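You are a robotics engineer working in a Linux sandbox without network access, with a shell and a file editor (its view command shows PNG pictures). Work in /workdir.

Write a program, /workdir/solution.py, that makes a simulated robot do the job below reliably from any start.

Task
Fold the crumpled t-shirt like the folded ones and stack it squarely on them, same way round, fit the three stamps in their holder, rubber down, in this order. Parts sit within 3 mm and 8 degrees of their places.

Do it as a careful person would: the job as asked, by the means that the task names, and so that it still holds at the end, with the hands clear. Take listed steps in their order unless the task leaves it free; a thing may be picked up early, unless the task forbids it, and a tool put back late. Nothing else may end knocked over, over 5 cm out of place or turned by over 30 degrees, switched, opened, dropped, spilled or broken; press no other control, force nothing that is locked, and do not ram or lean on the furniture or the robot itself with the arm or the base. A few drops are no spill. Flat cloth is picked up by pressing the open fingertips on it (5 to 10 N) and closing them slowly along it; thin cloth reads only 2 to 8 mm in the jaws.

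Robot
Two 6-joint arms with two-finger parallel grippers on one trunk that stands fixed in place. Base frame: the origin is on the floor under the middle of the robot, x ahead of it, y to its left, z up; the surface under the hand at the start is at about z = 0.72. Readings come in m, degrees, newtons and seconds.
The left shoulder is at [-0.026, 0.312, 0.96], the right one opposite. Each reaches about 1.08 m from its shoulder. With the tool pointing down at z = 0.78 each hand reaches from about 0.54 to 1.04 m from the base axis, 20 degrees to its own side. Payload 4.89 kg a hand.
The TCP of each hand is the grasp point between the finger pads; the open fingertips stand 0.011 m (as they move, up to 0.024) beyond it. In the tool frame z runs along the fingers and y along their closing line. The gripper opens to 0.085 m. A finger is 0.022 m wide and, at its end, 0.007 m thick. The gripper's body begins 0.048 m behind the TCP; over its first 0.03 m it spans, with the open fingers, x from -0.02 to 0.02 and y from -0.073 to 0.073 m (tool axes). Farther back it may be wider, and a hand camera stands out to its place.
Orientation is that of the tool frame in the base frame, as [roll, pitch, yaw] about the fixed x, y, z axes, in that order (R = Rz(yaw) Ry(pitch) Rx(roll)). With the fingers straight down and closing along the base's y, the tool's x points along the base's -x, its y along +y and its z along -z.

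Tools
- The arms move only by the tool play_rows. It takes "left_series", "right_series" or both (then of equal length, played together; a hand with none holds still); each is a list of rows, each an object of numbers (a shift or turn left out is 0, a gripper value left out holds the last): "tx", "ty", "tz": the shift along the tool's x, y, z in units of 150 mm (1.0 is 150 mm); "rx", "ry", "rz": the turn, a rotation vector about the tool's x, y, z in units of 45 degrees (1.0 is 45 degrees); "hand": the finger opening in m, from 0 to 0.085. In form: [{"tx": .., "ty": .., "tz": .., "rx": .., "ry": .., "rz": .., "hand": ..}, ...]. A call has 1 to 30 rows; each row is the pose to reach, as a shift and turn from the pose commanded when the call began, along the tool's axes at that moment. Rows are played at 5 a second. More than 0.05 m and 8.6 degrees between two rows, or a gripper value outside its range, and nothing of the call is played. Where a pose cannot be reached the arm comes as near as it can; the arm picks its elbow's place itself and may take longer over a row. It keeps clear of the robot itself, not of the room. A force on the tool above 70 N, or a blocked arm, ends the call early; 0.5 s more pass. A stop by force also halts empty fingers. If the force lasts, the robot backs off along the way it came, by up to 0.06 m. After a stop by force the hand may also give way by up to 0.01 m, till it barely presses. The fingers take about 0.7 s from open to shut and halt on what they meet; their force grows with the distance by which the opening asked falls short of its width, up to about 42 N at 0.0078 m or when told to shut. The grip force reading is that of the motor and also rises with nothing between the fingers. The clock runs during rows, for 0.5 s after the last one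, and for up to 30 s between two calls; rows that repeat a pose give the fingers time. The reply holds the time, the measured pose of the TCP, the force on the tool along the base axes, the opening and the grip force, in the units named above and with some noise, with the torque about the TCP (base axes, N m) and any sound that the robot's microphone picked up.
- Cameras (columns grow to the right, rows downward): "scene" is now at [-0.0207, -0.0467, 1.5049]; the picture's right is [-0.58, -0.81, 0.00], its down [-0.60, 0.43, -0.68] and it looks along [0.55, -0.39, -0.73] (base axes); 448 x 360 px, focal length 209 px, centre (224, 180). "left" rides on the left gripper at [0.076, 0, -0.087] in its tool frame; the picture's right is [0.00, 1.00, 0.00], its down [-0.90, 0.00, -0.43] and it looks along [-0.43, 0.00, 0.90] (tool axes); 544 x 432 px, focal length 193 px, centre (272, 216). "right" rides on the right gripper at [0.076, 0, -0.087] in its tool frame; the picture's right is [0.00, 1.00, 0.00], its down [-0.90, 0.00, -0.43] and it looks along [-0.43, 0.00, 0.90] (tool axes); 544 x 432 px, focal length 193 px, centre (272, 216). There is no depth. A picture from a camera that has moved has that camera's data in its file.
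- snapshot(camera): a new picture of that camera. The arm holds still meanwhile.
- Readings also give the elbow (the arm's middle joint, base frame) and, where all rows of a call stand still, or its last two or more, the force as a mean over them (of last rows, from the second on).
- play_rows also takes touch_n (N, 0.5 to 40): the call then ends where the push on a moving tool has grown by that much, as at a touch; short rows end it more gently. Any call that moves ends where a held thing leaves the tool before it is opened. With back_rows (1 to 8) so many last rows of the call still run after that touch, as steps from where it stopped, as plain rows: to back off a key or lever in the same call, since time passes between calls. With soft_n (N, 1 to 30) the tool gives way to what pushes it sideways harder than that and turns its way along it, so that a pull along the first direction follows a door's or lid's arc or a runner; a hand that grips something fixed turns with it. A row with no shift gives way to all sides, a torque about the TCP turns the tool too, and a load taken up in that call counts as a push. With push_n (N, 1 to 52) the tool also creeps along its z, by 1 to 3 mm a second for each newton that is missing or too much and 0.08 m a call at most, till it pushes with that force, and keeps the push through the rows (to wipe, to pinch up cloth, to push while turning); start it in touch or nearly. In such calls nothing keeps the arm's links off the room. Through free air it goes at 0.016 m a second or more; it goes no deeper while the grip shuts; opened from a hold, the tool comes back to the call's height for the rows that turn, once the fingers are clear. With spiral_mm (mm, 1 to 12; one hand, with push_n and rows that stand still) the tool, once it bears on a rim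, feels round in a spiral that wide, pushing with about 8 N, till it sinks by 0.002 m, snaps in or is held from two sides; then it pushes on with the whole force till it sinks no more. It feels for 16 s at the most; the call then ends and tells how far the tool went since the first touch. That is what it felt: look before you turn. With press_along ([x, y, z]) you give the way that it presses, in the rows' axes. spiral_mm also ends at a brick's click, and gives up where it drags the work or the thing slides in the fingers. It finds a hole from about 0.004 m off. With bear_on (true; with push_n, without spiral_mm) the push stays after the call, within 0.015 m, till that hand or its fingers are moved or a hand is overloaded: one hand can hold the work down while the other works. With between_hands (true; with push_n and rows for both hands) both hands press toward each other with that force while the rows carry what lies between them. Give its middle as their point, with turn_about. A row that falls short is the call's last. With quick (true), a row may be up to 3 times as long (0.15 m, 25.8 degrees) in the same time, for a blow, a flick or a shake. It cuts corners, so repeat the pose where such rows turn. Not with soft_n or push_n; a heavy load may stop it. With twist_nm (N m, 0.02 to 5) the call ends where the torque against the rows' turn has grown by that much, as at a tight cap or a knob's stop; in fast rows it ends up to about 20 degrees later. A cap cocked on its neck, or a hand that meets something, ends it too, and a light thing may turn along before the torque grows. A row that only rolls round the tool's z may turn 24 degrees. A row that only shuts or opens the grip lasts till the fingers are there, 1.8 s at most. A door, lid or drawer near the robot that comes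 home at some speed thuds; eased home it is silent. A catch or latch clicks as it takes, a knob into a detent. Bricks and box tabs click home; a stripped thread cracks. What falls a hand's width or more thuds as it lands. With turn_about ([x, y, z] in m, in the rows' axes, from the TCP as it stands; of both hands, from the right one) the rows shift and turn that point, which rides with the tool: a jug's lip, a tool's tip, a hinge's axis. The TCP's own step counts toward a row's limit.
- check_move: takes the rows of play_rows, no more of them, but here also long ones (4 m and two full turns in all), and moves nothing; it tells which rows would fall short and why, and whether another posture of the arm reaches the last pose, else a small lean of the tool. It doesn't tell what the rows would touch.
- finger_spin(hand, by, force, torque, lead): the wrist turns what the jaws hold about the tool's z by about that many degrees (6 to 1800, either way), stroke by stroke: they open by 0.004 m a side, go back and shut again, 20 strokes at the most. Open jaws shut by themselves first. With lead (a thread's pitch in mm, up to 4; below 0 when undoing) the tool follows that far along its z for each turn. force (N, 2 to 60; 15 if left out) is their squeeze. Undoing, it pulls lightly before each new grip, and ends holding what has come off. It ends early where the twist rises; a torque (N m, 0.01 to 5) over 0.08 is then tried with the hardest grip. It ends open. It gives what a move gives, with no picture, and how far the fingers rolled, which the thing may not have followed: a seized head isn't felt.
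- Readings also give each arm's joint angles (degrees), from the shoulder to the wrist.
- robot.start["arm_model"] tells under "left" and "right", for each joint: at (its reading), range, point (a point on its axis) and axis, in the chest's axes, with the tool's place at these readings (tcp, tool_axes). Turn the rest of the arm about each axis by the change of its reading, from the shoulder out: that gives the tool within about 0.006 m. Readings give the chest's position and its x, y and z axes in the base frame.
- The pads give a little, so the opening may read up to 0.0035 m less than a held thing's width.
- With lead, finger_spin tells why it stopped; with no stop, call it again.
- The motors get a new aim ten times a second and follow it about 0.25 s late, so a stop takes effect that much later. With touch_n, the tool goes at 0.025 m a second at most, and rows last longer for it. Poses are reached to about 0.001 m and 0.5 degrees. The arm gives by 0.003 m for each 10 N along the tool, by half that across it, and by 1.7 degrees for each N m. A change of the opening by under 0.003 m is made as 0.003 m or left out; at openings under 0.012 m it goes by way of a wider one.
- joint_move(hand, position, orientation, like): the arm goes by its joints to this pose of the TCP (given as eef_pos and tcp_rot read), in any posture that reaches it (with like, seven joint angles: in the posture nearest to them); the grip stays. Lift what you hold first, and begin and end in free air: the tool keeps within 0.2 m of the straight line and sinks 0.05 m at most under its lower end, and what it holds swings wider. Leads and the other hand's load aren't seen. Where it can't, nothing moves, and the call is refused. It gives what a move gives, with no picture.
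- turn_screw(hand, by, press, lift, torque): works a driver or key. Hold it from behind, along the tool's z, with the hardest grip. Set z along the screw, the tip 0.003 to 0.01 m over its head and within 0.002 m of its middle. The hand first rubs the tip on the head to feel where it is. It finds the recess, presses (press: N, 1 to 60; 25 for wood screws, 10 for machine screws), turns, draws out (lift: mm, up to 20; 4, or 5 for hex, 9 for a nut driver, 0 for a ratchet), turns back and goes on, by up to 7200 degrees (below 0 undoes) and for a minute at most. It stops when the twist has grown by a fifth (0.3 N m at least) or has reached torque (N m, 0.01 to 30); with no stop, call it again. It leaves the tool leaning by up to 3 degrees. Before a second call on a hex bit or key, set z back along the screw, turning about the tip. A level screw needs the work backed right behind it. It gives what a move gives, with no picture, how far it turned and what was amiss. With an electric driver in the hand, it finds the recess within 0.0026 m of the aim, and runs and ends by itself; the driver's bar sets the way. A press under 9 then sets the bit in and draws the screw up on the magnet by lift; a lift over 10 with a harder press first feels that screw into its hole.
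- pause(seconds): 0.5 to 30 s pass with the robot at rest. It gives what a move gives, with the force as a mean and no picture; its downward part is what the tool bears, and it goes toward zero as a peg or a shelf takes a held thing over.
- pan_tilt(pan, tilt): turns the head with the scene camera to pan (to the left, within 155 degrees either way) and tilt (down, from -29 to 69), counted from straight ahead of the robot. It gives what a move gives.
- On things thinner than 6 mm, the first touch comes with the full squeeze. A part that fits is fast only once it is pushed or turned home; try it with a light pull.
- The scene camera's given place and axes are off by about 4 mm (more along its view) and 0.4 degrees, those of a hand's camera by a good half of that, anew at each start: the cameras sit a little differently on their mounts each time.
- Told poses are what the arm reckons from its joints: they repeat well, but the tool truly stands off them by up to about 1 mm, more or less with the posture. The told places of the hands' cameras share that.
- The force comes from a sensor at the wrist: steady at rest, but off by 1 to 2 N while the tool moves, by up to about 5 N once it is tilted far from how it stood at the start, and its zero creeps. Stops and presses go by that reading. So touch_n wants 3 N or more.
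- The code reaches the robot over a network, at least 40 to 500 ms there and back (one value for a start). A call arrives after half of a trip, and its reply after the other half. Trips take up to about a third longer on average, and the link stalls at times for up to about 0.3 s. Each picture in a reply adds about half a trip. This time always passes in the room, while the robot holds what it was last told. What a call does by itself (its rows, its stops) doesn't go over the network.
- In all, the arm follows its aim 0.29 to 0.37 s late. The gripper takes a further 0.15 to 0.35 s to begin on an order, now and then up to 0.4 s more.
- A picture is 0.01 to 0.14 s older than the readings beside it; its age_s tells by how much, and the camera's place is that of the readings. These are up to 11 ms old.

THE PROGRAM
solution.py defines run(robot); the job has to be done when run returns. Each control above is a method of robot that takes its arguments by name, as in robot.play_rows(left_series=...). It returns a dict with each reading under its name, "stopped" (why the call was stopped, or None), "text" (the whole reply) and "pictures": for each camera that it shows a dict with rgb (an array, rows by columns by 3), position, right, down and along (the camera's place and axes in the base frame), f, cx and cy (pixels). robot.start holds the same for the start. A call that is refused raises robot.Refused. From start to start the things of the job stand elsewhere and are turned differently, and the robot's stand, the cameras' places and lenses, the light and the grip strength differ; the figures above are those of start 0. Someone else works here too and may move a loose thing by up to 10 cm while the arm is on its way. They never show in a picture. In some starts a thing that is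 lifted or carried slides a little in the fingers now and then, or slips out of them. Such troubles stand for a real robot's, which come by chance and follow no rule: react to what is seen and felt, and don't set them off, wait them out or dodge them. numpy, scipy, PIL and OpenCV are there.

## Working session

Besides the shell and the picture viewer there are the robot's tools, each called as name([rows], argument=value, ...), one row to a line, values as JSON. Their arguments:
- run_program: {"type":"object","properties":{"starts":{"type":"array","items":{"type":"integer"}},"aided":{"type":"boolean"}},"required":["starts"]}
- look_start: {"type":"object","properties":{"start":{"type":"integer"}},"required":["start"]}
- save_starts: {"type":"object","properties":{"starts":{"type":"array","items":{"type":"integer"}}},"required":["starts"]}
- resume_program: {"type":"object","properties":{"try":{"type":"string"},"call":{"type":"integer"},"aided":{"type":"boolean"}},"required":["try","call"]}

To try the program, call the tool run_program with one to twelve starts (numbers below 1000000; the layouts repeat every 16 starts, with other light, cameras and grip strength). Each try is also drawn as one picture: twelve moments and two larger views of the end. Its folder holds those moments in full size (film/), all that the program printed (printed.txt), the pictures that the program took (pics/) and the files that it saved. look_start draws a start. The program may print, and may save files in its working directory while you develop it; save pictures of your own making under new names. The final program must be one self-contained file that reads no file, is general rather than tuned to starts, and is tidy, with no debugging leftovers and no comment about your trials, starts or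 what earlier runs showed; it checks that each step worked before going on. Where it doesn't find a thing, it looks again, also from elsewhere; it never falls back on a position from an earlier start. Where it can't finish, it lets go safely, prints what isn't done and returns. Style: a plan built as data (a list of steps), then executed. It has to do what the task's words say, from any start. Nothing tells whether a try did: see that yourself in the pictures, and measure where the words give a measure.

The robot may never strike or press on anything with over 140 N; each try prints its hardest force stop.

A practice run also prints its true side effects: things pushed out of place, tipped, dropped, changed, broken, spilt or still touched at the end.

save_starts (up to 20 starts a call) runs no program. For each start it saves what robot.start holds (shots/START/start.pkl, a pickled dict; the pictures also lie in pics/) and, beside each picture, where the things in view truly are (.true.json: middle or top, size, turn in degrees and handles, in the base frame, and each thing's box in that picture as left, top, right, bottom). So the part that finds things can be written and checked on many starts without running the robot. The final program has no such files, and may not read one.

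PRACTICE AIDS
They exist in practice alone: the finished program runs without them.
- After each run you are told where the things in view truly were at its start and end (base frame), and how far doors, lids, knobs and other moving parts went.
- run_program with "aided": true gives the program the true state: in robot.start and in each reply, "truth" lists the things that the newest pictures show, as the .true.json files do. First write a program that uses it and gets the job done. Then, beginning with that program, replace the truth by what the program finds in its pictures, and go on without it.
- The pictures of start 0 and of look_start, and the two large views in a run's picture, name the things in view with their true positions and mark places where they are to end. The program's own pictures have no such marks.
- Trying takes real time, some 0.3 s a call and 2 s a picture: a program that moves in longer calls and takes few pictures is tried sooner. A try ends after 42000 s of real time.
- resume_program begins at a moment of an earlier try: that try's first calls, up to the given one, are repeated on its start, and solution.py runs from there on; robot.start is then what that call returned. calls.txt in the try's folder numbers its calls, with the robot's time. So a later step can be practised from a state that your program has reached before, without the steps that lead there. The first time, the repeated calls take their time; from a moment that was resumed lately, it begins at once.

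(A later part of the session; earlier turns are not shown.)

View /workdir/tmp/a.png

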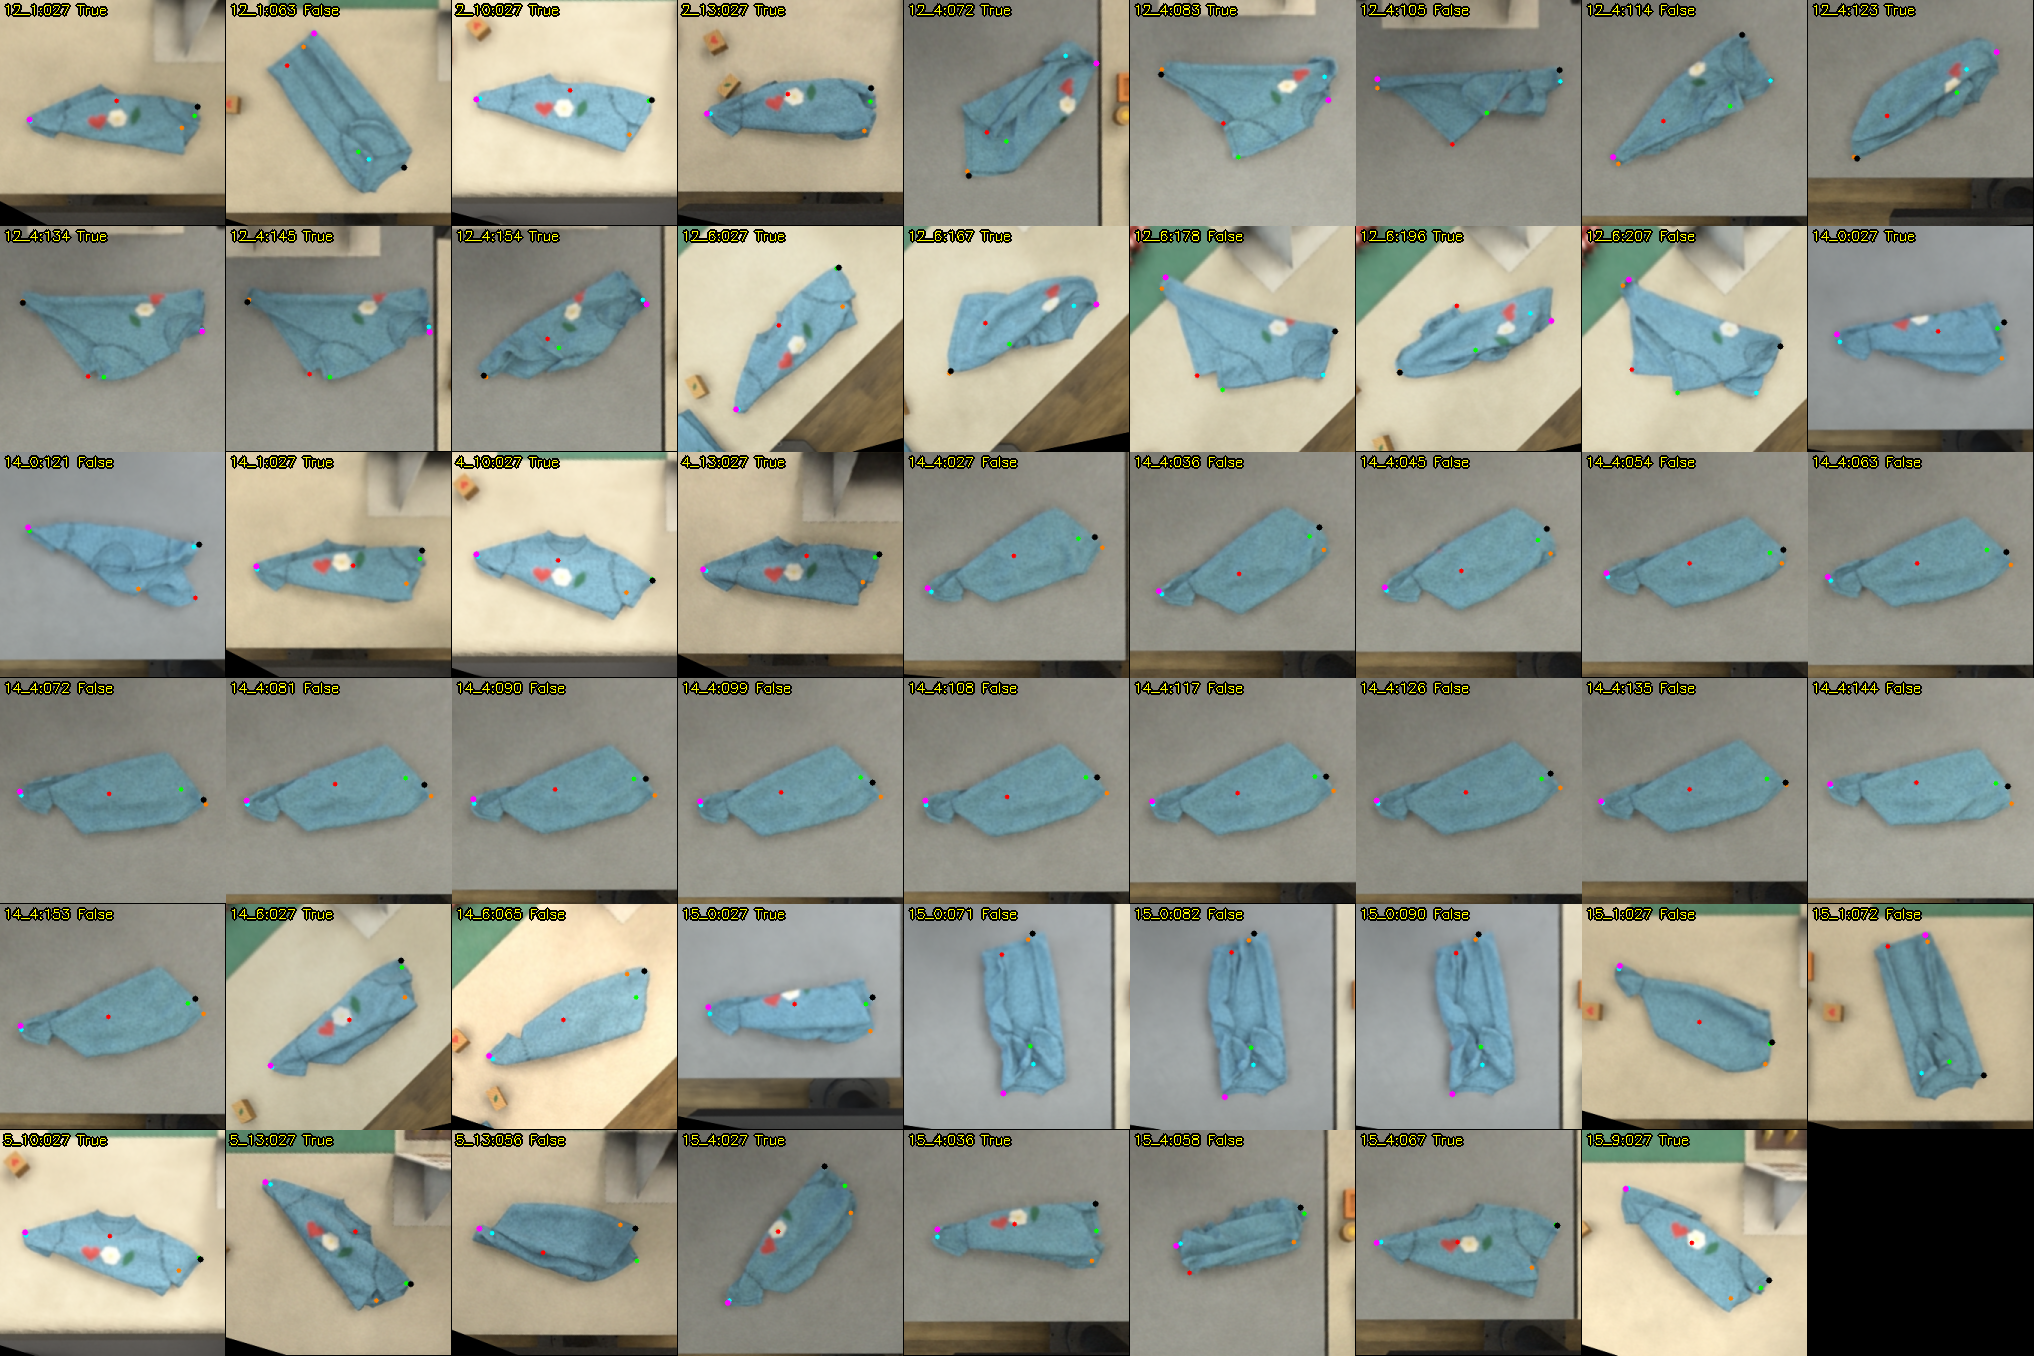

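```bash
cd /workdir && cat src/a_base.py src/b_see.py
```

```text
import contextlib
import itertools
from collections import Counter, namedtuple

import cv2
import numpy as np
from scipy import ndimage
from scipy.spatial import cKDTree
from scipy.spatial.transform import Rotation

HANDS = ("left", "right")
TABLE_Z = 0.72
OPEN = 0.085


class Setback(Exception):
    """An action did not work out; the scene has to be looked at anew."""


class Spoilt(Setback):
    """What earlier steps had achieved is lost."""


# ---------------------------------------------------------------- geometry

def vec(*numbers):
    return np.array(numbers, float)


def norm(v):
    return np.linalg.norm(v, axis=-1)


def unit(v):
    v = np.asarray(v, float)
    return v / np.maximum(norm(v), 1e-9)[..., None]


def dot(a, b):
    return np.einsum("...i,...i", a, b)[..., None]


def heading(degrees):
    angle = np.radians(degrees)
    return np.stack([np.cos(angle), np.sin(angle)], -1)


def level(degrees):
    return np.concatenate([heading(degrees), np.zeros(np.shape(degrees) + (1,))], -1)


def bearing(v):
    v = np.asarray(v)
    return np.degrees(np.arctan2(v[..., 1], v[..., 0]))


def wrap(degrees, period=360.0):
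    return (degrees + period / 2) % period - period / 2


def turned(points, degrees):
    points = np.asarray(points, float)
    c, s = np.cos(np.radians(degrees)), np.sin(np.radians(degrees))
    x, y = points[..., 0], points[..., 1]
    return np.stack([c * x - s * y, s * x + c * y], -1)


def placed(points, place):
    """Points of a flat thing's own frame in the base frame; place is (x, y, degrees)."""
    place = np.asarray(place, float)
    return turned(points, place[..., 2]) + place[..., :2]


def unplaced(points, place):
    return turned(np.asarray(points) - place[:2], -place[2])


def other(hand):
    return HANDS[hand == "left"]


# ---------------------------------------------------------------- the arms' build
# A pose is (x, y, z, yaw, lean x, lean y). At yaw 0 the fingers close along the base's y;
# the lean, in degrees, is the way in which they point off the vertical.

SIDE = {"left": 1.0, "right": -1.0}
ARM_FOOT = {hand: vec(0.06, 0.42 * SIDE[hand]) for hand in HANDS}
SHOULDER_Z, UPPER_ARM, FOREARM = 0.96, 0.425, 0.392
WRIST_ASIDE, WRIST_AHEAD, TOOL_LENGTH = 0.134, 0.1, 0.242
STRETCH_LIMIT = 0.80
STRETCH_LEAST = 0.165
ROLL_LIMIT = 163.0
LINK_RADII = vec(0.02, 0.02, 0.037, 0.041, 0.045, 0.045, 0.09, 0.05, 0.097)
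TRUNK = np.array([[(0.14, -0.55, 0.785), (0.14, 0.55, 0.785)], [(-0.086, 0, 0.8), (-0.086, 0, 1.5)]])
TRUNK_RADII = vec(0.035, 0.07)


def pose(xy, z, yaw=0.0, lean=(0.0, 0.0)):
    xy, lean = np.asarray(xy, float), np.asarray(lean, float)
    return np.stack(np.broadcast_arrays(xy[..., 0], xy[..., 1], z, yaw, lean[..., 0], lean[..., 1]), -1)


def raised(p, by):
    return p + vec(0, 0, by, 0, 0, 0)


def tool_axes(p):
    tilt = Rotation.from_rotvec([p[5], -p[4], 0], degrees=True)
    return (tilt * Rotation.from_euler("z", p[3], degrees=True)).as_matrix() @ np.diag([-1.0, 1.0, -1.0])


def pointing(p):
    tilt = np.radians(norm(p[..., 4:]))[..., None]
    return np.concatenate([unit(p[..., 4:]) * np.sin(tilt), -np.cos(tilt)], -1)


def fingertip(gap):
    """How far the fingertips stand beyond the TCP at this opening."""
    return 0.011 + 0.94 * (np.sqrt(0.05715 ** 2 - (gap / 2 - 0.005) ** 2) - 0.0431)


Posture = namedtuple("Posture", "stretch swing joints")


def posture(hand, p):
    """How far the arm is stretched and swung at poses p, and its joints from the TCP to the elbow."""
    along = pointing(p)
    wrist = p[..., :3] - TOOL_LENGTH * along
    out = wrist[..., :2] - ARM_FOOT[hand]
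    swing = bearing(out) + SIDE[hand] * np.degrees(np.arcsin(WRIST_ASIDE / np.maximum(norm(out), WRIST_ASIDE)))
    aside = level(swing - 90 * SIDE[hand])
    knuckle = wrist - WRIST_AHEAD * SIDE[hand] * unit(np.cross(aside, along))
    forearm_end = knuckle - WRIST_ASIDE * aside
    shoulder = np.append(ARM_FOOT[hand], SHOULDER_Z)
    stretch = norm(forearm_end - shoulder)
    line = unit(forearm_end - shoulder)
    ahead = np.minimum((stretch ** 2 + UPPER_ARM ** 2 - FOREARM ** 2) / (2 * stretch), UPPER_ARM)[..., None]
    elbow = shoulder + ahead * line + np.sqrt(UPPER_ARM ** 2 - ahead ** 2) * SIDE[hand] * np.cross(aside, line)
    return Posture(stretch, swing, np.stack([p[..., :3], wrist, knuckle, forearm_end, elbow], -2))


def within_reach(hand, p):
    """The poses p, leaning outwards or inwards as far as it takes to reach them."""
    p = np.array(p, float)
    outwards, most = unit(p[..., :2] - ARM_FOOT[hand]), np.interp(p[..., 2], (0.82, 1.05), (35, 80))
    for _ in range(24):
        stretch, lean = posture(hand, p).stretch, np.sum(p[..., 4:] * outwards, -1)
        far, near = (stretch > STRETCH_LIMIT - 0.01) & (lean < most), (stretch < STRETCH_LEAST + 0.015) & (lean > -25)
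        if not np.any(far | near):
            break
        p[..., 4:] += outwards * (5.0 * far - 5.0 * near)[..., None]
    return p


def roll(hand, p):
    """The last joint's turn from the middle of its range."""
    return p[..., 3] - posture(hand, p).swing


def arm_links(hand, p):
    """The ends of capsules that cover the arm, from the jaws and the camera to the shoulder."""
    _, swing, joints = posture(hand, p)
    tcp, wrist, knuckle, forearm_end, elbow = np.moveaxis(joints, -2, 0)
    along, aside, back = pointing(p), level(swing - 90 * SIDE[hand]), level(p[..., 3] + 180)
    back = unit(back - along * dot(back, along))
    jaws, lens, across = tcp - 0.03 * along, tcp - 0.1 * along, 0.05 * np.cross(along, back)
    shoulder = np.broadcast_to(np.append(ARM_FOOT[hand], SHOULDER_Z), tcp.shape)
    ends = [(jaws - across, jaws + across), (lens, lens + 0.075 * back), (tcp - 0.09 * along, wrist - 0.04 * along),
            (wrist, knuckle), (knuckle, forearm_end), (forearm_end, elbow), (elbow, elbow + 0.16 * aside),
            (elbow + 0.144 * aside, shoulder + 0.144 * aside), (shoulder + 0.135 * aside, shoulder)]
    return np.stack([np.stack(pair, -2) for pair in ends], -3)


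def capsules_apart(first, first_radii, second, second_radii):
    """The least gap between two sets of capsules."""
    (a, a_end), (b, b_end) = np.moveaxis(first[..., None, :, :], -2, 0), np.moveaxis(second[..., None, :, :, :], -2, 0)
    u, v, w = a_end - a, b_end - b, a - b
    uu, vv, uv, uw, vw = dot(u, u), dot(v, v), dot(u, v), dot(u, w), dot(v, w)
    s = np.clip((uv * vw - vv * uw) / (uu * vv - uv ** 2 + 1e-12), 0, 1)
    t = np.clip((uv * s + vw) / vv, 0, 1)
    s = np.clip((uv * t - uw) / uu, 0, 1)
    return (norm(w + s * u - t * v) - first_radii[:, None] - second_radii).min((-1, -2))


def arms_apart(left, right):
    return capsules_apart(arm_links("left", left), LINK_RADII, arm_links("right", right), LINK_RADII) - 0.018


def clear_of_itself(links):
    """The gap of an arm to the trunk, and of its hand to its own upper arm."""
    trunk = capsules_apart(links[..., :7, :, :], LINK_RADII[:7], TRUNK, TRUNK_RADII)
    own = capsules_apart(links[..., :3, :, :], LINK_RADII[:3], links[..., 7:, :, :], LINK_RADII[7:])
    return np.minimum(trunk, own) - 0.008


# ---------------------------------------------------------------- moving

ROW_TIME = 0.2
FAST, BRISK, GENTLE = 0.55, 0.35, 0.2

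Leg = namedtuple("Leg", "poses speed gaps", defaults=(FAST, {}))


def grip_leg(hands, gap):
    return Leg({}, gaps={hand: gap for hand in hands})


class Arms:
    """Plays legs of motion, given as poses in the base frame, and keeps the newest readings."""

    def __init__(self, robot):
        self.robot = robot
        self.readings = robot.start

    def call(self, control, **arguments):
        try:
            reply = getattr(self.robot, control)(**arguments)
        except self.robot.Refused as refusal:
            raise Setback(f"{control} was refused: {refusal}") from refusal
        if "left_eef_pos" in reply:
            self.readings = reply
        return reply

    def snapshot(self, camera):
        return self.call("snapshot", camera=camera)["pictures"][camera]

    def gap(self, hand):
        return self.readings[hand + "_finger_gap"]

    def force(self, hand):
        return vec(*self.readings[hand + "_contact_force"])

    def pose(self, hand):
        position = self.readings[hand + "_eef_pos"]
        axes = Rotation.from_euler("xyz", self.readings[hand + "_tcp_rot"], degrees=True).as_matrix()
        lean = unit(axes[:2, 2]) * np.degrees(np.arctan2(norm(axes[:2, 2]), -axes[2, 2]))
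        upright = Rotation.from_rotvec([-lean[1], lean[0], 0], degrees=True).as_matrix() @ axes
        p = pose(position[:2], position[2], bearing(-upright[:2, 0]), lean)
        p[3] += wrap(roll(hand, p)) - roll(hand, p)
        return p

    def aim(self, hand):
        """The pose that the hand is told to hold: where it is, plus what the arm gives under a push."""
        push = self.force(hand)[2]
        return raised(self.pose(hand), -0.0003 * push if push > 3 else 0.0)

    def rows(self, legs, quick):
        """The legs as rows for each hand; motion eases in and out wherever the hands rest."""
        hands = [hand for hand in HANDS if any(hand in leg.poses or hand in leg.gaps for leg in legs)]
        first = np.array([self.aim(hand) for hand in hands])
        here, stations = first, []
        for moving, group in itertools.groupby(legs, lambda leg: bool(leg.poses)):
            group = list(group)
            if not moving:
                stations += [(here, leg.gaps) for leg in group]
                continue
            knots, times = [here], [0.0]
            for leg in group:
                here = np.array([leg.poses.get(hand, p) for hand, p in zip(hands, here)])
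                change = here - knots[-1]
                turn = (abs(change[:, 3]) + norm(change[:, 4:])).max() / (110.0 if quick else 40.0)
                times.append(times[-1] + max(norm(change[:, :3]).max() / leg.speed, turn, 1e-3))
                knots.append(here)
            paces = np.ones(int(np.ceil(times[-1] / ROW_TIME + 1.1)))
            paces[0], paces[-1] = 0.55, 0.35
            for time in np.cumsum(paces) / paces.sum() * times[-1]:
                i = min(np.searchsorted(times, time), len(group)) - 1
                share = (time - times[i]) / (times[i + 1] - times[i])
                gaps = {hand: gap for leg in group[:i + 1] for hand, gap in leg.gaps.items()}
                stations.append((knots[i] + share * (knots[i + 1] - knots[i]), gaps))
        series = {}
        for k, hand in enumerate(hands):
            axes = tool_axes(first[k])
            series[hand + "_series"] = []
            for poses, gaps in stations:
                shift = axes.T @ (poses[k, :3] - first[k, :3]) / 0.15
                turn = Rotation.from_matrix(axes.T @ tool_axes(poses[k])).as_rotvec(degrees=True) / 45
                row = dict(zip(("tx", "ty", "tz", "rx", "ry", "rz"), np.round([*shift, *turn], 6).tolist()))
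                if hand in gaps:
                    row["hand"] = float(gaps[hand])
                series[hand + "_series"].append(row)
        return series

    def play(self, *legs, **options):
        """Plays the legs in one call where they fit into one, and returns the last reply."""
        series = self.rows(legs, quick=not options)
        count = len(next(iter(series.values())))
        if count > 30:
            if len(legs) == 1:
                halfway = {hand: (self.pose(hand) + p) / 2 for hand, p in legs[0].poses.items()}
                legs = (legs[0]._replace(poses=halfway), legs[0])
            reply = self.play(*legs[:len(legs) // 2], **options)
            return reply if cut_short(reply) else self.play(*legs[len(legs) // 2:], **options)
        if not options and any(long_rows(rows) for rows in series.values()):
            options = {"quick": True}
        return self.call("play_rows", **series, **options)


def long_rows(rows):
    steps = np.diff([[0.0] * 6] + [list(row.values())[:6] for row in rows], axis=0)
    return norm(steps[:, :3]).max() * 0.15 > 0.049 or norm(steps[:, 3:]).max() * 45 > 8.4


def cut_short(reply):
    return bool(reply["stopped"]) or "out of reach" in reply["text"]


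# ---------------------------------------------------------------- seeing

class Grid:
    """A square-celled map of the table's plane: rows run along x, columns along y."""

    def __init__(self, low, high, cell):
        self.low, self.cell = np.asarray(low, float), cell
        axes = [np.arange(a, b, cell) for a, b in zip(low, high)]
        self.points = np.stack(np.meshgrid(*axes, indexing="ij"), -1)

    def read(self, values, points, outside=0.0):
        index = np.moveaxis((np.asarray(points) - self.low) / self.cell, -1, 0)
        found = ndimage.map_coordinates(np.asarray(values, np.float32), index.reshape(2, -1), order=1, cval=outside)
        return found.reshape(index.shape[1:])

    def depth(self, mask):
        """Distance to the mask's border: positive inside, negative outside."""
        inside, outside = (cv2.distanceTransform(m.astype(np.uint8), cv2.DIST_L2, 5) for m in (mask, ~mask))
        return (np.minimum(inside, 1e4) - np.minimum(outside, 1e4) + np.where(mask, -0.5, 0.5)) * self.cell

    def grown(self, mask, by):
        return self.depth(mask) > -by

    def opened(self, mask, by):
        return mask & self.grown(self.depth(mask) > by, by + self.cell)

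    def closed(self, mask, by):
        return ~self.opened(~mask, by)

    def ring(self, mask, inner, outer):
        return abs(self.depth(mask) + (inner + outer) / 2) < (outer - inner) / 2

    def area(self, mask):
        return mask.sum() * self.cell ** 2

    def outline(self, mask, spacing=0.004):
        contours, _ = cv2.findContours(mask.astype(np.uint8), cv2.RETR_EXTERNAL, cv2.CHAIN_APPROX_NONE)
        ring = max(contours, key=cv2.contourArea)[:, 0, ::-1] * self.cell + self.low
        points, normals = resampled(ndimage.gaussian_filter1d(ring, 1.0, axis=0, mode="wrap"), spacing)
        return points + normals * self.cell / 2, normals


def resampled(ring, spacing):
    """Evenly spaced points round a closed line, anticlockwise, and their outward normals."""
    following = np.roll(ring, -1, axis=0)
    if np.sum(ring[:, 0] * following[:, 1] - ring[:, 1] * following[:, 0]) < 0:
        ring = ring[::-1]
    ring = np.vstack([ring, ring[:1]])
    run = np.append(0, np.cumsum(norm(np.diff(ring, axis=0))))
    at = np.linspace(0, run[-1], max(8, int(run[-1] / spacing)), endpoint=False)
    points = np.stack([np.interp(at, run, ring[:, k]) for k in (0, 1)], -1)
    return points, turned(unit(np.roll(points, -1, axis=0) - np.roll(points, 1, axis=0)), -90)


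def project(picture, xy, z):
    offset = np.concatenate([xy, np.broadcast_to(z, xy.shape[:-1])[..., None]], -1) - picture["position"]
    depth = np.maximum(offset @ picture["along"], 1e-4)
    return (picture["cx"] - 0.5 + picture["f"] * (offset @ picture["right"]) / depth,
            picture["cy"] - 0.5 + picture["f"] * (offset @ picture["down"]) / depth)


class View:
    """A picture laid on one level, as if seen from straight above. A hand's gap masks its fingers."""

    def __init__(self, picture, grid, z, gap=None):
        self.picture, self.grid, self.z = picture, grid, z
        self.u, self.v = u, v = project(picture, grid.points, z)
        rows, columns = picture["rgb"].shape[:2]
        self.seen = (u > 1) & (v > 1) & (u < columns - 2) & (v < rows - 2)
        if gap is not None:
            aside, below = abs(u - picture["cx"]) / picture["f"], (v - picture["cy"]) / picture["f"]
            finger = 4.0 * gap - 0.05
            self.seen &= ~((below > 0.05) & (aside > finger) & (aside < finger + 0.37))
            self.seen &= ~((below > 0.31) & (aside > finger)) & (below < 0.62)
        self.rgb = self.laid(cv2.GaussianBlur(np.asarray(picture["rgb"], np.float32), (0, 0), 0.6))
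        red, green, blue = np.moveaxis(np.log(self.rgb + 4), -1, 0)
        self.light, self.red_blue, self.red_green, self.green_blue = green, red - blue, red - green, green - blue

    def laid(self, image):
        return cv2.remap(image, self.u.astype(np.float32), self.v.astype(np.float32), cv2.INTER_LINEAR)

    def blue(self):
        return self.seen & (self.red_blue < -0.17) & (self.green_blue < 0.07)

    def red(self):
        return self.seen & (self.red_green > 0.45) & (self.green_blue < 0.35)

    def green(self):
        return self.seen & (self.red_green < -0.08) & (self.green_blue > 0.16)

    def yellow(self):
        return self.seen & (self.green_blue - 1.5 * self.red_green > 0.3) & (self.red_green > -0.05)

    def orange(self):
        glaring = (self.rgb[..., 0] > 250) & (self.red_green > 0.25) & (self.red_blue > 0.65)
        return self.seen & (glaring | (self.red_green > 0.3) & (self.green_blue > 0.42) & (self.red_blue > 0.88))

    def wooden(self):
        return self.seen & (self.red_blue > 0.47)

    def plain(self):
        """Wide, even stretches that are neither cloth, nor floor, nor the robot's dark base."""
        shades = cv2.GaussianBlur(np.log(np.asarray(self.picture["rgb"], np.float32) + 10), (0, 0), 1.5)
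        shades = np.dstack([shades[..., 1], 1.5 * (shades[..., 0] - shades[..., 2])])
        slope = np.sqrt(np.sum(np.square(np.gradient(shades, axis=(0, 1))), (0, 3)))
        even = self.seen & (self.laid(slope) < 0.015) & ~self.blue() & ~self.wooden()
        even &= self.light > np.percentile(np.append(self.light[self.seen], 0), 90) - 0.85
        return joined(blobs(self.grid, self.grid.opened(even, 0.012), 0.03), self.grid)


def blobs(grid, mask, least_area=0.0):
    """The mask's connected parts, the largest first."""
    labels, _ = ndimage.label(mask)
    areas = np.bincount(labels.ravel())[1:] * grid.cell ** 2
    return [labels == i + 1 for i in np.argsort(-areas) if areas[i] >= least_area]


def joined(pieces, grid):
    return sum(pieces, np.zeros(grid.points.shape[:2], bool))


def hull(mask):
    filled = np.zeros(mask.shape, np.uint8)
    if mask.any():
        cv2.fillConvexPoly(filled, cv2.convexHull(np.int32(np.argwhere(mask)[:, ::-1])), 1)
    return filled > 0


def box_round(points):
    """The place of the smallest rectangle round the points, with its x along the short side."""
    middle, size, angle = cv2.minAreaRect(np.float32(points * 1000))
    return vec(*np.divide(middle, 1000), angle + 90 * (size[0] > size[1]))
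```

```bash
cd /workdir && cat src/c_parts.py src/c_shirt.py src/d_room.py
```

```text
# ---------------------------------------------------------------- the stamps and their holder
# The holder's own x runs across it. A stamp's own x lies the same way when it sits in its pocket.

def rectangle(length, width):
    return resampled(np.array([(1, 1), (-1, 1), (-1, -1), (1, -1)]) * (length / 2, width / 2), 0.002)


def circle(width):
    return resampled(heading(np.arange(0, 360, 5)) * width / 2, 0.002)


Stamp = namedtuple("Stamp", "name mark shape widths symmetry pocket")
STAMPS = (Stamp("square", View.red, rectangle(0.044, 0.044), {0: 0.044, 90: 0.044}, 90, vec(0, 0.075)),
          Stamp("round", View.yellow, circle(0.048), dict.fromkeys(range(0, 180, 15), 0.048), 15, vec(0, -0.005)),
          Stamp("oblong", View.green, rectangle(0.056, 0.03), {0: 0.03, 90: 0.056}, 180, vec(0, -0.08)))
STAMP_HEIGHT = 0.032
HOLDER_SIZE = vec(0.0755, 0.2235)
RIM_Z, POCKET_Z = 0.733, 0.7255


def aligned(shape, grid, mask, place, reaches=(0.015, 0.01, 0.006, 0.004, 0.003, 0.002, 0.002)):
    """The shape moved onto the mask's outline: its place, its scale and the share of it that fits."""
    own, own_normals = shape
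    outline, outline_normals = grid.outline(mask, 0.001)
    tree = cKDTree(np.hstack([outline, 0.004 * outline_normals]))
    place, scale = np.array(place, float), 1.0
    for reach in reaches:
        arms, normals = turned(own * scale, place[2]), turned(own_normals, place[2])
        distance, index = tree.query(np.hstack([place[:2] + arms, 0.004 * normals]))
        weights = np.maximum(1 - (distance / reach) ** 2, 0)
        misses = np.sum((outline[index] - place[:2] - arms) * normals, -1)
        slopes = np.column_stack([normals, np.sum(turned(arms, 90) * normals, -1), np.sum(arms * normals, -1)])
        weighted = slopes.T * weights
        step = np.linalg.solve(weighted @ slopes + np.diag([0.1, 0.1, 1e-3, 2e-3]), weighted @ misses)
        place += vec(*step[:2], np.degrees(step[2]))
        scale *= 1 + step[3]
    return place, scale, np.mean(distance < 0.002)


def holder_in(view, near):
    """The holder's place, either way round."""
    grid = view.grid
    pieces = blobs(grid, grid.opened(view.orange(), 0.002), 0.002)
    if pieces:
        core = min(pieces, key=lambda piece: norm(grid.points[piece] - near).min())
        table = np.median(view.red_blue[grid.ring(core, 0.015, 0.04) & view.seen])
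        tinted = view.seen & (view.red_blue > 0.6 * table + 0.4 * np.median(view.red_blue[core]))
        mask = max(blobs(grid, grid.opened(tinted, 0.002)), key=lambda piece: (piece & core).sum())
        guesses = [box_round(grid.points[part]) for part in (mask, core)]
        place, scale, share = max((aligned(rectangle(*HOLDER_SIZE), grid, mask, guess) for guess in guesses),
                                  key=lambda fit: fit[2])
        if share > 0.6 and abs(scale - 1) < 0.05:
            return place
    raise Setback("the holder is not in view")


def pockets_matched(view, place):
    """The holder's place, turned the way round in which the pockets' rims lie on edges in the picture."""
    shades = cv2.GaussianBlur(view.light, (0, 0), 2.0)
    edges = np.hypot(*np.gradient(shades))
    rims = np.vstack([stamp.shape[0] + 0.001 * stamp.shape[1] + stamp.pocket for stamp in STAMPS])
    return max((place, place + (0, 0, 180)), key=lambda way: np.sqrt(view.grid.read(edges, placed(rims, way))).mean())


def marks_in(view, stamp):
    """The places where the stamp's mark shows on wood."""
    grid, wood = view.grid, view.wooden() & ~view.red() & ~view.orange()
    marks = blobs(grid, grid.opened(stamp.mark(view), 0.001), 0.00004)[:20]
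    return [grid.points[mark].mean(0) for mark in marks
            if grid.area(mark) < 0.0012 and wood[grid.ring(mark, 0.003, 0.007)].mean() > 0.6]


def mark_near(view, stamp, near, within):
    for mark in marks_in(view, stamp):
        if norm(mark - near) < within:
            return mark
    raise Setback(f"the {stamp.name} stamp is not where it was seen")


def stamp_in(view, stamp, near):
    """The stamp's place, from the outline of its top."""
    grid, middle = view.grid, mark_near(view, stamp, near, 0.04)
    distance, mark = norm(grid.points - middle), stamp.mark(view)
    wood = (distance < 0.019) & ~grid.grown(mark, 0.002) & view.wooden()
    top = view.seen & (view.red_blue > np.median(view.red_blue[wood]) - 0.22)
    top &= view.red_green < np.median(view.red_green[wood]) + 0.13
    top = ndimage.binary_fill_holes(top | grid.grown(mark & (distance < 0.018), 0.001) | (distance < 0.01))
    top = min(blobs(grid, grid.opened(top & (distance < 0.042), 0.003)), key=lambda piece: distance[piece].min())
    fits = [aligned(stamp.shape, grid, top, (*middle, angle)) for angle in range(0, stamp.symmetry, 30)]
    place, scale, share = max(fits, key=lambda fit: fit[2])
    if share < 0.5 or abs(scale - 1) > 0.12:
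        raise Setback(f"the {stamp.name} stamp's outline is unclear")
    return place


# ---------------------------------------------------------------- the shirt
# The shirt's own frame: the origin is the top of the collar, and x points from the hem to the collar.

SHIRT_LENGTH, SHIRT_AREA = 0.425, 0.138
PACKET_LENGTH, PACKET_WIDTH = 0.215, 0.184
PRINT_X = -0.144
NECKLINE = [(-0.012, 0.0), (-0.009, 0.025), (0.0, 0.048), (-0.012, 0.056)]
OPEN_SIDE = NECKLINE + [(-0.046, 0.133), (-0.105, 0.238), (-0.196, 0.197), (-0.18, 0.155), (-SHIRT_LENGTH, 0.148)]
FOLDED_SIDE = NECKLINE + [(-0.028, PACKET_WIDTH / 2), (-SHIRT_LENGTH, 0.085)]
SLANTED_SIDE = FOLDED_SIDE[:-1] + OPEN_SIDE[-1:]
PACKET_SIDE = FOLDED_SIDE[:-1] + [(-PACKET_LENGTH, 0.088)]


def pattern(left, right, keep=lambda x, y: x < 1):
    """Points and normals of the outline with these two sides, or of the part of it that is kept."""
    points, normals = resampled(np.vstack([left, np.multiply(right[:0:-1], (1, -1))]), 0.008)
    return points[keep(*points.T)], normals[keep(*points.T)]


def sleeveless(x, y):
    return (x < -0.22) | (abs(y) < 0.115)


FLAT = pattern(OPEN_SIDE, OPEN_SIDE)
HEM = pattern(OPEN_SIDE, OPEN_SIDE, lambda x, y: x < -0.32)
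SHOULDERS = pattern(OPEN_SIDE, OPEN_SIDE, lambda x, y: (x > -0.07) & (abs(y) < 0.16))
CUFF = pattern(OPEN_SIDE, OPEN_SIDE, lambda x, y: (y > 0.165) & (0.91 * y - 0.41 * x > 0.228))
BODY = pattern(OPEN_SIDE, OPEN_SIDE, sleeveless)
HALF_OPEN = pattern(FOLDED_SIDE, OPEN_SIDE, sleeveless)
STRIP = pattern(FOLDED_SIDE, FOLDED_SIDE)
STAGES = {1: (BODY, pattern(SLANTED_SIDE, OPEN_SIDE, sleeveless), HALF_OPEN),
          -1: (HALF_OPEN, pattern(FOLDED_SIDE, SLANTED_SIDE), STRIP)}
PACKET = pattern(PACKET_SIDE, PACKET_SIDE)

Print = namedtuple("Print", "middle collarwards")


def rigid_fit(own, found, weights):
    a, b = (np.average(points, axis=0, weights=weights) for points in (own, found))
    moments = ((own - a) * weights[:, None]).T @ (found - b)
    angle = np.degrees(np.arctan2(moments[0, 1] - moments[1, 0], np.trace(moments)))
    return vec(*(b - turned(a, angle)), angle)


def nearness(a, b):
    return np.exp(-norm(a[:, None] - b[None]) ** 2 / (2 * 0.08 ** 2))


class Fit:
    """A pattern laid on the cloth's outline, and bent a little to follow it."""

    def __init__(self, cloth, shape, place):
        tree = cKDTree(np.hstack([cloth.outline, 0.02 * cloth.normals]))
        self.place, self.own = np.array(place, float), shape[0]
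        self.pull = np.zeros_like(self.own)
        kernel = nearness(self.own, self.own)
        for reach, bend in [(0.035, False)] * 3 + [(0.022, False)] * 4 + [(0.025, True)] * 4 + [(0.017, True)] * 3:
            normals = turned(shape[1], self.place[2])
            distance, index = tree.query(np.hstack([self.at(self.own), 0.02 * normals]))
            weights = np.maximum(1 - (distance / reach) ** 2, 0) + 1e-6
            if bend:
                misses = cloth.outline[index] - placed(self.own, self.place)
                self.pull = np.linalg.solve(kernel + np.diag(0.7 / weights), misses)
            else:
                self.place = rigid_fit(self.own, cloth.outline[index], weights)
        self.share = np.mean(np.clip(2 - distance / 0.007, 0, 1))

    def bend(self):
        return norm(self.at(self.own) - placed(self.own, self.place)).max()

    def at(self, own):
        own = np.asarray(own, float)
        return placed(own, self.place) + (nearness(own.reshape(-1, 2), self.own) @ self.pull).reshape(own.shape)


class Cloth:
    """The largest piece of blue cloth in a view, with its print."""

    def __init__(self, view, ignore=False):
        self.view, self.grid = view, view.grid
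        grid = self.grid
        pieces = blobs(grid, grid.opened(view.blue() & ~np.asarray(ignore), 0.003), 0.008)
        if not pieces:
            raise Setback("the shirt is not in view")
        self.print, printed = self.find_print(pieces[0])
        self.mask = ndimage.binary_fill_holes(blobs(grid, pieces[0] | printed)[0])
        self.points, self.area = grid.points[self.mask], grid.area(self.mask)
        self.middle = self.points.mean(0)
        self.outline, self.normals = grid.outline(self.mask)
        self.whole = grid.area(grid.grown(self.mask, 0.005) & ~view.seen) < 0.0002

    def find_print(self, blue):
        """The print (heart, flower and leaf in a row), if its heart shows, and the cells that it covers."""
        grid, view = self.grid, self.view
        hearts = blobs(grid, hull(blue) & grid.grown(blue, 0.03) & view.red(), 0.0003)
        if not hearts:
            return None, np.zeros_like(blue)
        heart = grid.points[hearts[0]].mean(0)
        marks = ndimage.binary_fill_holes(grid.closed(blue | hearts[0], 0.06)) & ~blue & view.seen
        marks &= norm(grid.points - heart) < 0.125
        marks &= grid.grown(grid.opened(marks, 0.004), 0.006)
        beside = marks & ~grid.grown(hearts[0], 0.005) & (view.green() | (norm(grid.points - heart) < 0.08))
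        if grid.area(beside) < 0.0002:
            return None, marks
        across = unit(grid.points[beside].mean(0) - heart)
        return Print(heart + 0.049 * across, turned(across, 90)), marks

    def find(self, shape, angles=range(-180, 180, 5)):
        """The best fit of a pattern anywhere on the outline."""
        own, own_angles = shape[0], bearing(shape[1])
        centre, cell = own.mean(0), 0.008
        low, guesses = self.middle - 0.5, []
        for angle in angles:
            i, j = np.nonzero(abs(wrap(bearing(self.normals)[:, None] - own_angles - angle)) < 15)
            spots = self.outline[i] - turned(own[j] - centre, angle)
            hits = np.zeros((126, 126, len(own)), bool)
            hits[(*np.clip((spots - low) / cell, 0, 125).astype(int).T, j)] = True
            votes = ndimage.maximum_filter(hits, (2, 2, 1)).sum(-1)
            peak = np.unravel_index(votes.argmax(), votes.shape)
            guesses.append((votes.max(), vec(*(low + cell * np.array(peak) - turned(centre, angle)), angle)))
        guesses.sort(key=lambda guess: -guess[0])
        return max((Fit(self, shape, place) for _, place in guesses[:12]), key=lambda fit: fit.share)

    def packet(self):
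        """The fit of the folded shirt's outline, print up, or None."""
        if self.print:
            origin = self.print.middle - PRINT_X * self.print.collarwards
            return Fit(self, PACKET, (*origin, bearing(self.print.collarwards)))

    def tips(self):
        """The points of the outline that stand out from the cloth's bulk, the farthest out first."""
        depth = self.grid.depth(self.mask)
        out = -self.grid.read(self.grid.depth(depth > 0.6 * depth.max()), self.outline)
        peaks = np.flatnonzero(out == ndimage.maximum_filter1d(out, 15, mode="wrap"))
        return self.outline[peaks[np.argsort(-out[peaks])]]

    def ends(self):
        """The two ends of a drawn-out shirt along one side, the collar's if the print shows; the heart's end first."""
        spans = norm(self.outline[:, None] - self.outline)
        ends = self.outline[list(np.unravel_index(spans.argmax(), spans.shape))]
        aside = turned(unit(ends[0] - ends[1]), 90)
        aside *= np.sign(aside @ (self.print.collarwards if self.print else vec(1, 0)))
        return self.outline[[np.argmax(self.outline @ (turned(aside, way) + 0.6 * aside)) for way in (90, -90)]]

    def slack_edge(self):
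        """The narrow tip of a shirt pulled into a triangle, and the direction of the straight edge that leaves it."""
        tip, far = sorted(self.ends(), key=lambda end: np.sum(norm(self.points - end) < 0.12))
        i = norm(self.outline - tip).argmin()
        edges = [self.outline[(i + way * np.arange(12, 56)) % len(self.outline)] for way in (1, -1)]
        edge = min(edges, key=lambda points: unit(points[-1] - points[0]) @ unit(far - tip))
        along = unit(edge[-1] - edge[0])
        straight = np.ptp(edge @ turned(along, 90)) < 0.016
        return (tip, along) if straight and 0.15 < along @ unit(far - tip) < 0.88 else None

    def creased(self, place, low, high):
        """The share of a box, given in the shirt's own frame, that shows creases."""
        own = unplaced(self.grid.points, place)
        fine, coarse = (cv2.GaussianBlur(self.view.light, (0, 0), size / self.grid.cell) for size in (0.003, 0.014))
        return np.mean(abs(fine - coarse)[((low < own) & (own < high)).all(-1)] > 0.04)

    def edge(self, near, inwards, within=0.03):
        """Where the cloth begins on the line through near."""
        line = near + np.arange(-within, within, 0.001)[:, None] * inwards
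        on = self.grid.read(self.mask, line) > 0.5
        return line[np.argmax(on)] if on.any() and not on[0] else near

    def nearest(self, point):
        return self.outline[norm(self.outline - point).argmin()]

    def inwards(self, point):
        return unit(self.points[norm(self.points - point) < 0.045].mean(0) - point)


# ---------------------------------------------------------------- the room

ROOM_GRID = Grid((0.1, -1.3), (1.3, 1.3), 0.008)
TALL_Z = 1.0
PILE_Z = 0.762


class Room:
    """Where the tables are clear, where tall things stand and where shirts and the holder may lie."""

    def __init__(self, views):
        self.grid = grid = ROOM_GRID
        plain, seen = [view.plain() for view in views], sum(view.seen for view in views)

        def agreed(colour):
            return sum(colour(view) for view in views) >= np.maximum(1, 0.55 * seen)

        self.table = grid.opened(grid.grown(sum(plain) >= np.clip(seen, 1, 2), 0.021), 0.04)
        self.shirts = self.on_table(grid.closed(agreed(View.blue), 0.02), 0.01)
        self.holders = self.on_table(grid.closed(agreed(View.orange), 0.01), 0.004)
        shirts, holders = joined(self.shirts, grid), joined(self.holders, grid)
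        bare = [mask & self.table | view.blue() & grid.grown(shirts, 0.05) for view, mask in zip(views, plain)]
        tall = self.tall(views, bare) & ~grid.grown(shirts | holders, 0.075)
        self.tall_distance = -grid.depth(joined(blobs(grid, tall, 0.007), grid))
        self.litter = agreed(View.wooden) & ~grid.grown(shirts, 0.01)
        self.clear_depth, self.chance = None, np.random.default_rng(0)

    def on_table(self, mask, least_area):
        pieces = [ndimage.binary_fill_holes(piece) for piece in blobs(self.grid, mask, least_area)]
        return [piece for piece in pieces if self.table[self.grid.ring(piece, 0.03, 0.12)].mean() > 0.15]

    def tall(self, views, bare):
        """Places behind clear table over which no camera sees through to bare table."""
        grid, solid = self.grid, np.zeros_like(self.table)
        for z in np.arange(0.86, TALL_Z, 0.02):
            through = np.zeros_like(solid)
            for view, mask in zip(views, bare):
                eye = vec(*view.picture["position"])
                behind = eye[:2] + (grid.points - eye[:2]) * (eye[2] - TABLE_Z) / (eye[2] - z)
                through |= grid.read(grid.grown(mask, 0.015), behind) > 0.5
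            solid |= ~through
        nearer = [grid.points - unit(grid.points) * step for step in np.arange(0.05, 0.4, 0.05)]
        return grid.opened(solid & ~self.table & (grid.read(self.table, nearer).max(0) > 0.5), 0.012)

    def settle(self, pile, heap):
        """Counts the table under the crumpled shirt as clear, but not that round the pile and small things."""
        grid = self.grid
        under_heap = grid.grown(heap, 0.07) & hull(self.table & grid.grown(heap, 0.2))
        self.clear_depth = grid.depth((self.table | under_heap) & ~grid.grown(pile | self.litter, 0.015))

    def middle(self, piece):
        return self.grid.points[piece].mean(0)

    def clearance(self, points):
        return self.grid.read(self.clear_depth, points, -1.0)

    def places(self, shape, count):
        """Places at which a flat shape lies on clear table, and its margin at each."""
        spots = self.grid.points[::2, ::2][self.clear_depth[::2, ::2] > 0.08]
        spots = spots[np.max([norm(spots - foot) for foot in ARM_FOOT.values()], 0) < 1.0]
        if not len(spots):
            raise Setback("no clear table is within reach")
        angles, middle = np.arange(-180, 180, 10.0), (np.min(shape, 0) + np.max(shape, 0)) / 2
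        origins = spots[:, None] - turned(middle, angles)
        places = np.dstack([origins, np.broadcast_to(angles, origins.shape[:2])]).reshape(-1, 3)
        rings = np.vstack([resampled(middle + (shape - middle) * size, 0.045)[0] for size in (0.8, 0.6, 0.4, 0.15)])
        margins = self.clearance(placed(np.vstack([resampled(shape, 0.04)[0], rings]), places[:, None])).min(-1)
        scatter = self.chance.uniform(0, 0.03, len(places))
        best = fitting(margins)
        best = best[np.argsort(-np.minimum(margins, 0.03)[best] - scatter[best])[:count]]
        return places[best], margins[best]


def fitting(margins):
    """The indices of the positive margins, or of the widest ones where there are hardly any such."""
    return np.flatnonzero(margins > min(0.0, margins.max() - 0.012))


def varied(places, margins, count):
    """The indices of the places with the widest margins, with no more of one angle than is worth it."""
    order = np.argsort(-margins)
    ranks = np.tril(places[order, 2][:, None] == places[order, 2]).sum(1)
    return order[np.argsort(0.15 * ranks / count - margins[order])[:count]]
```

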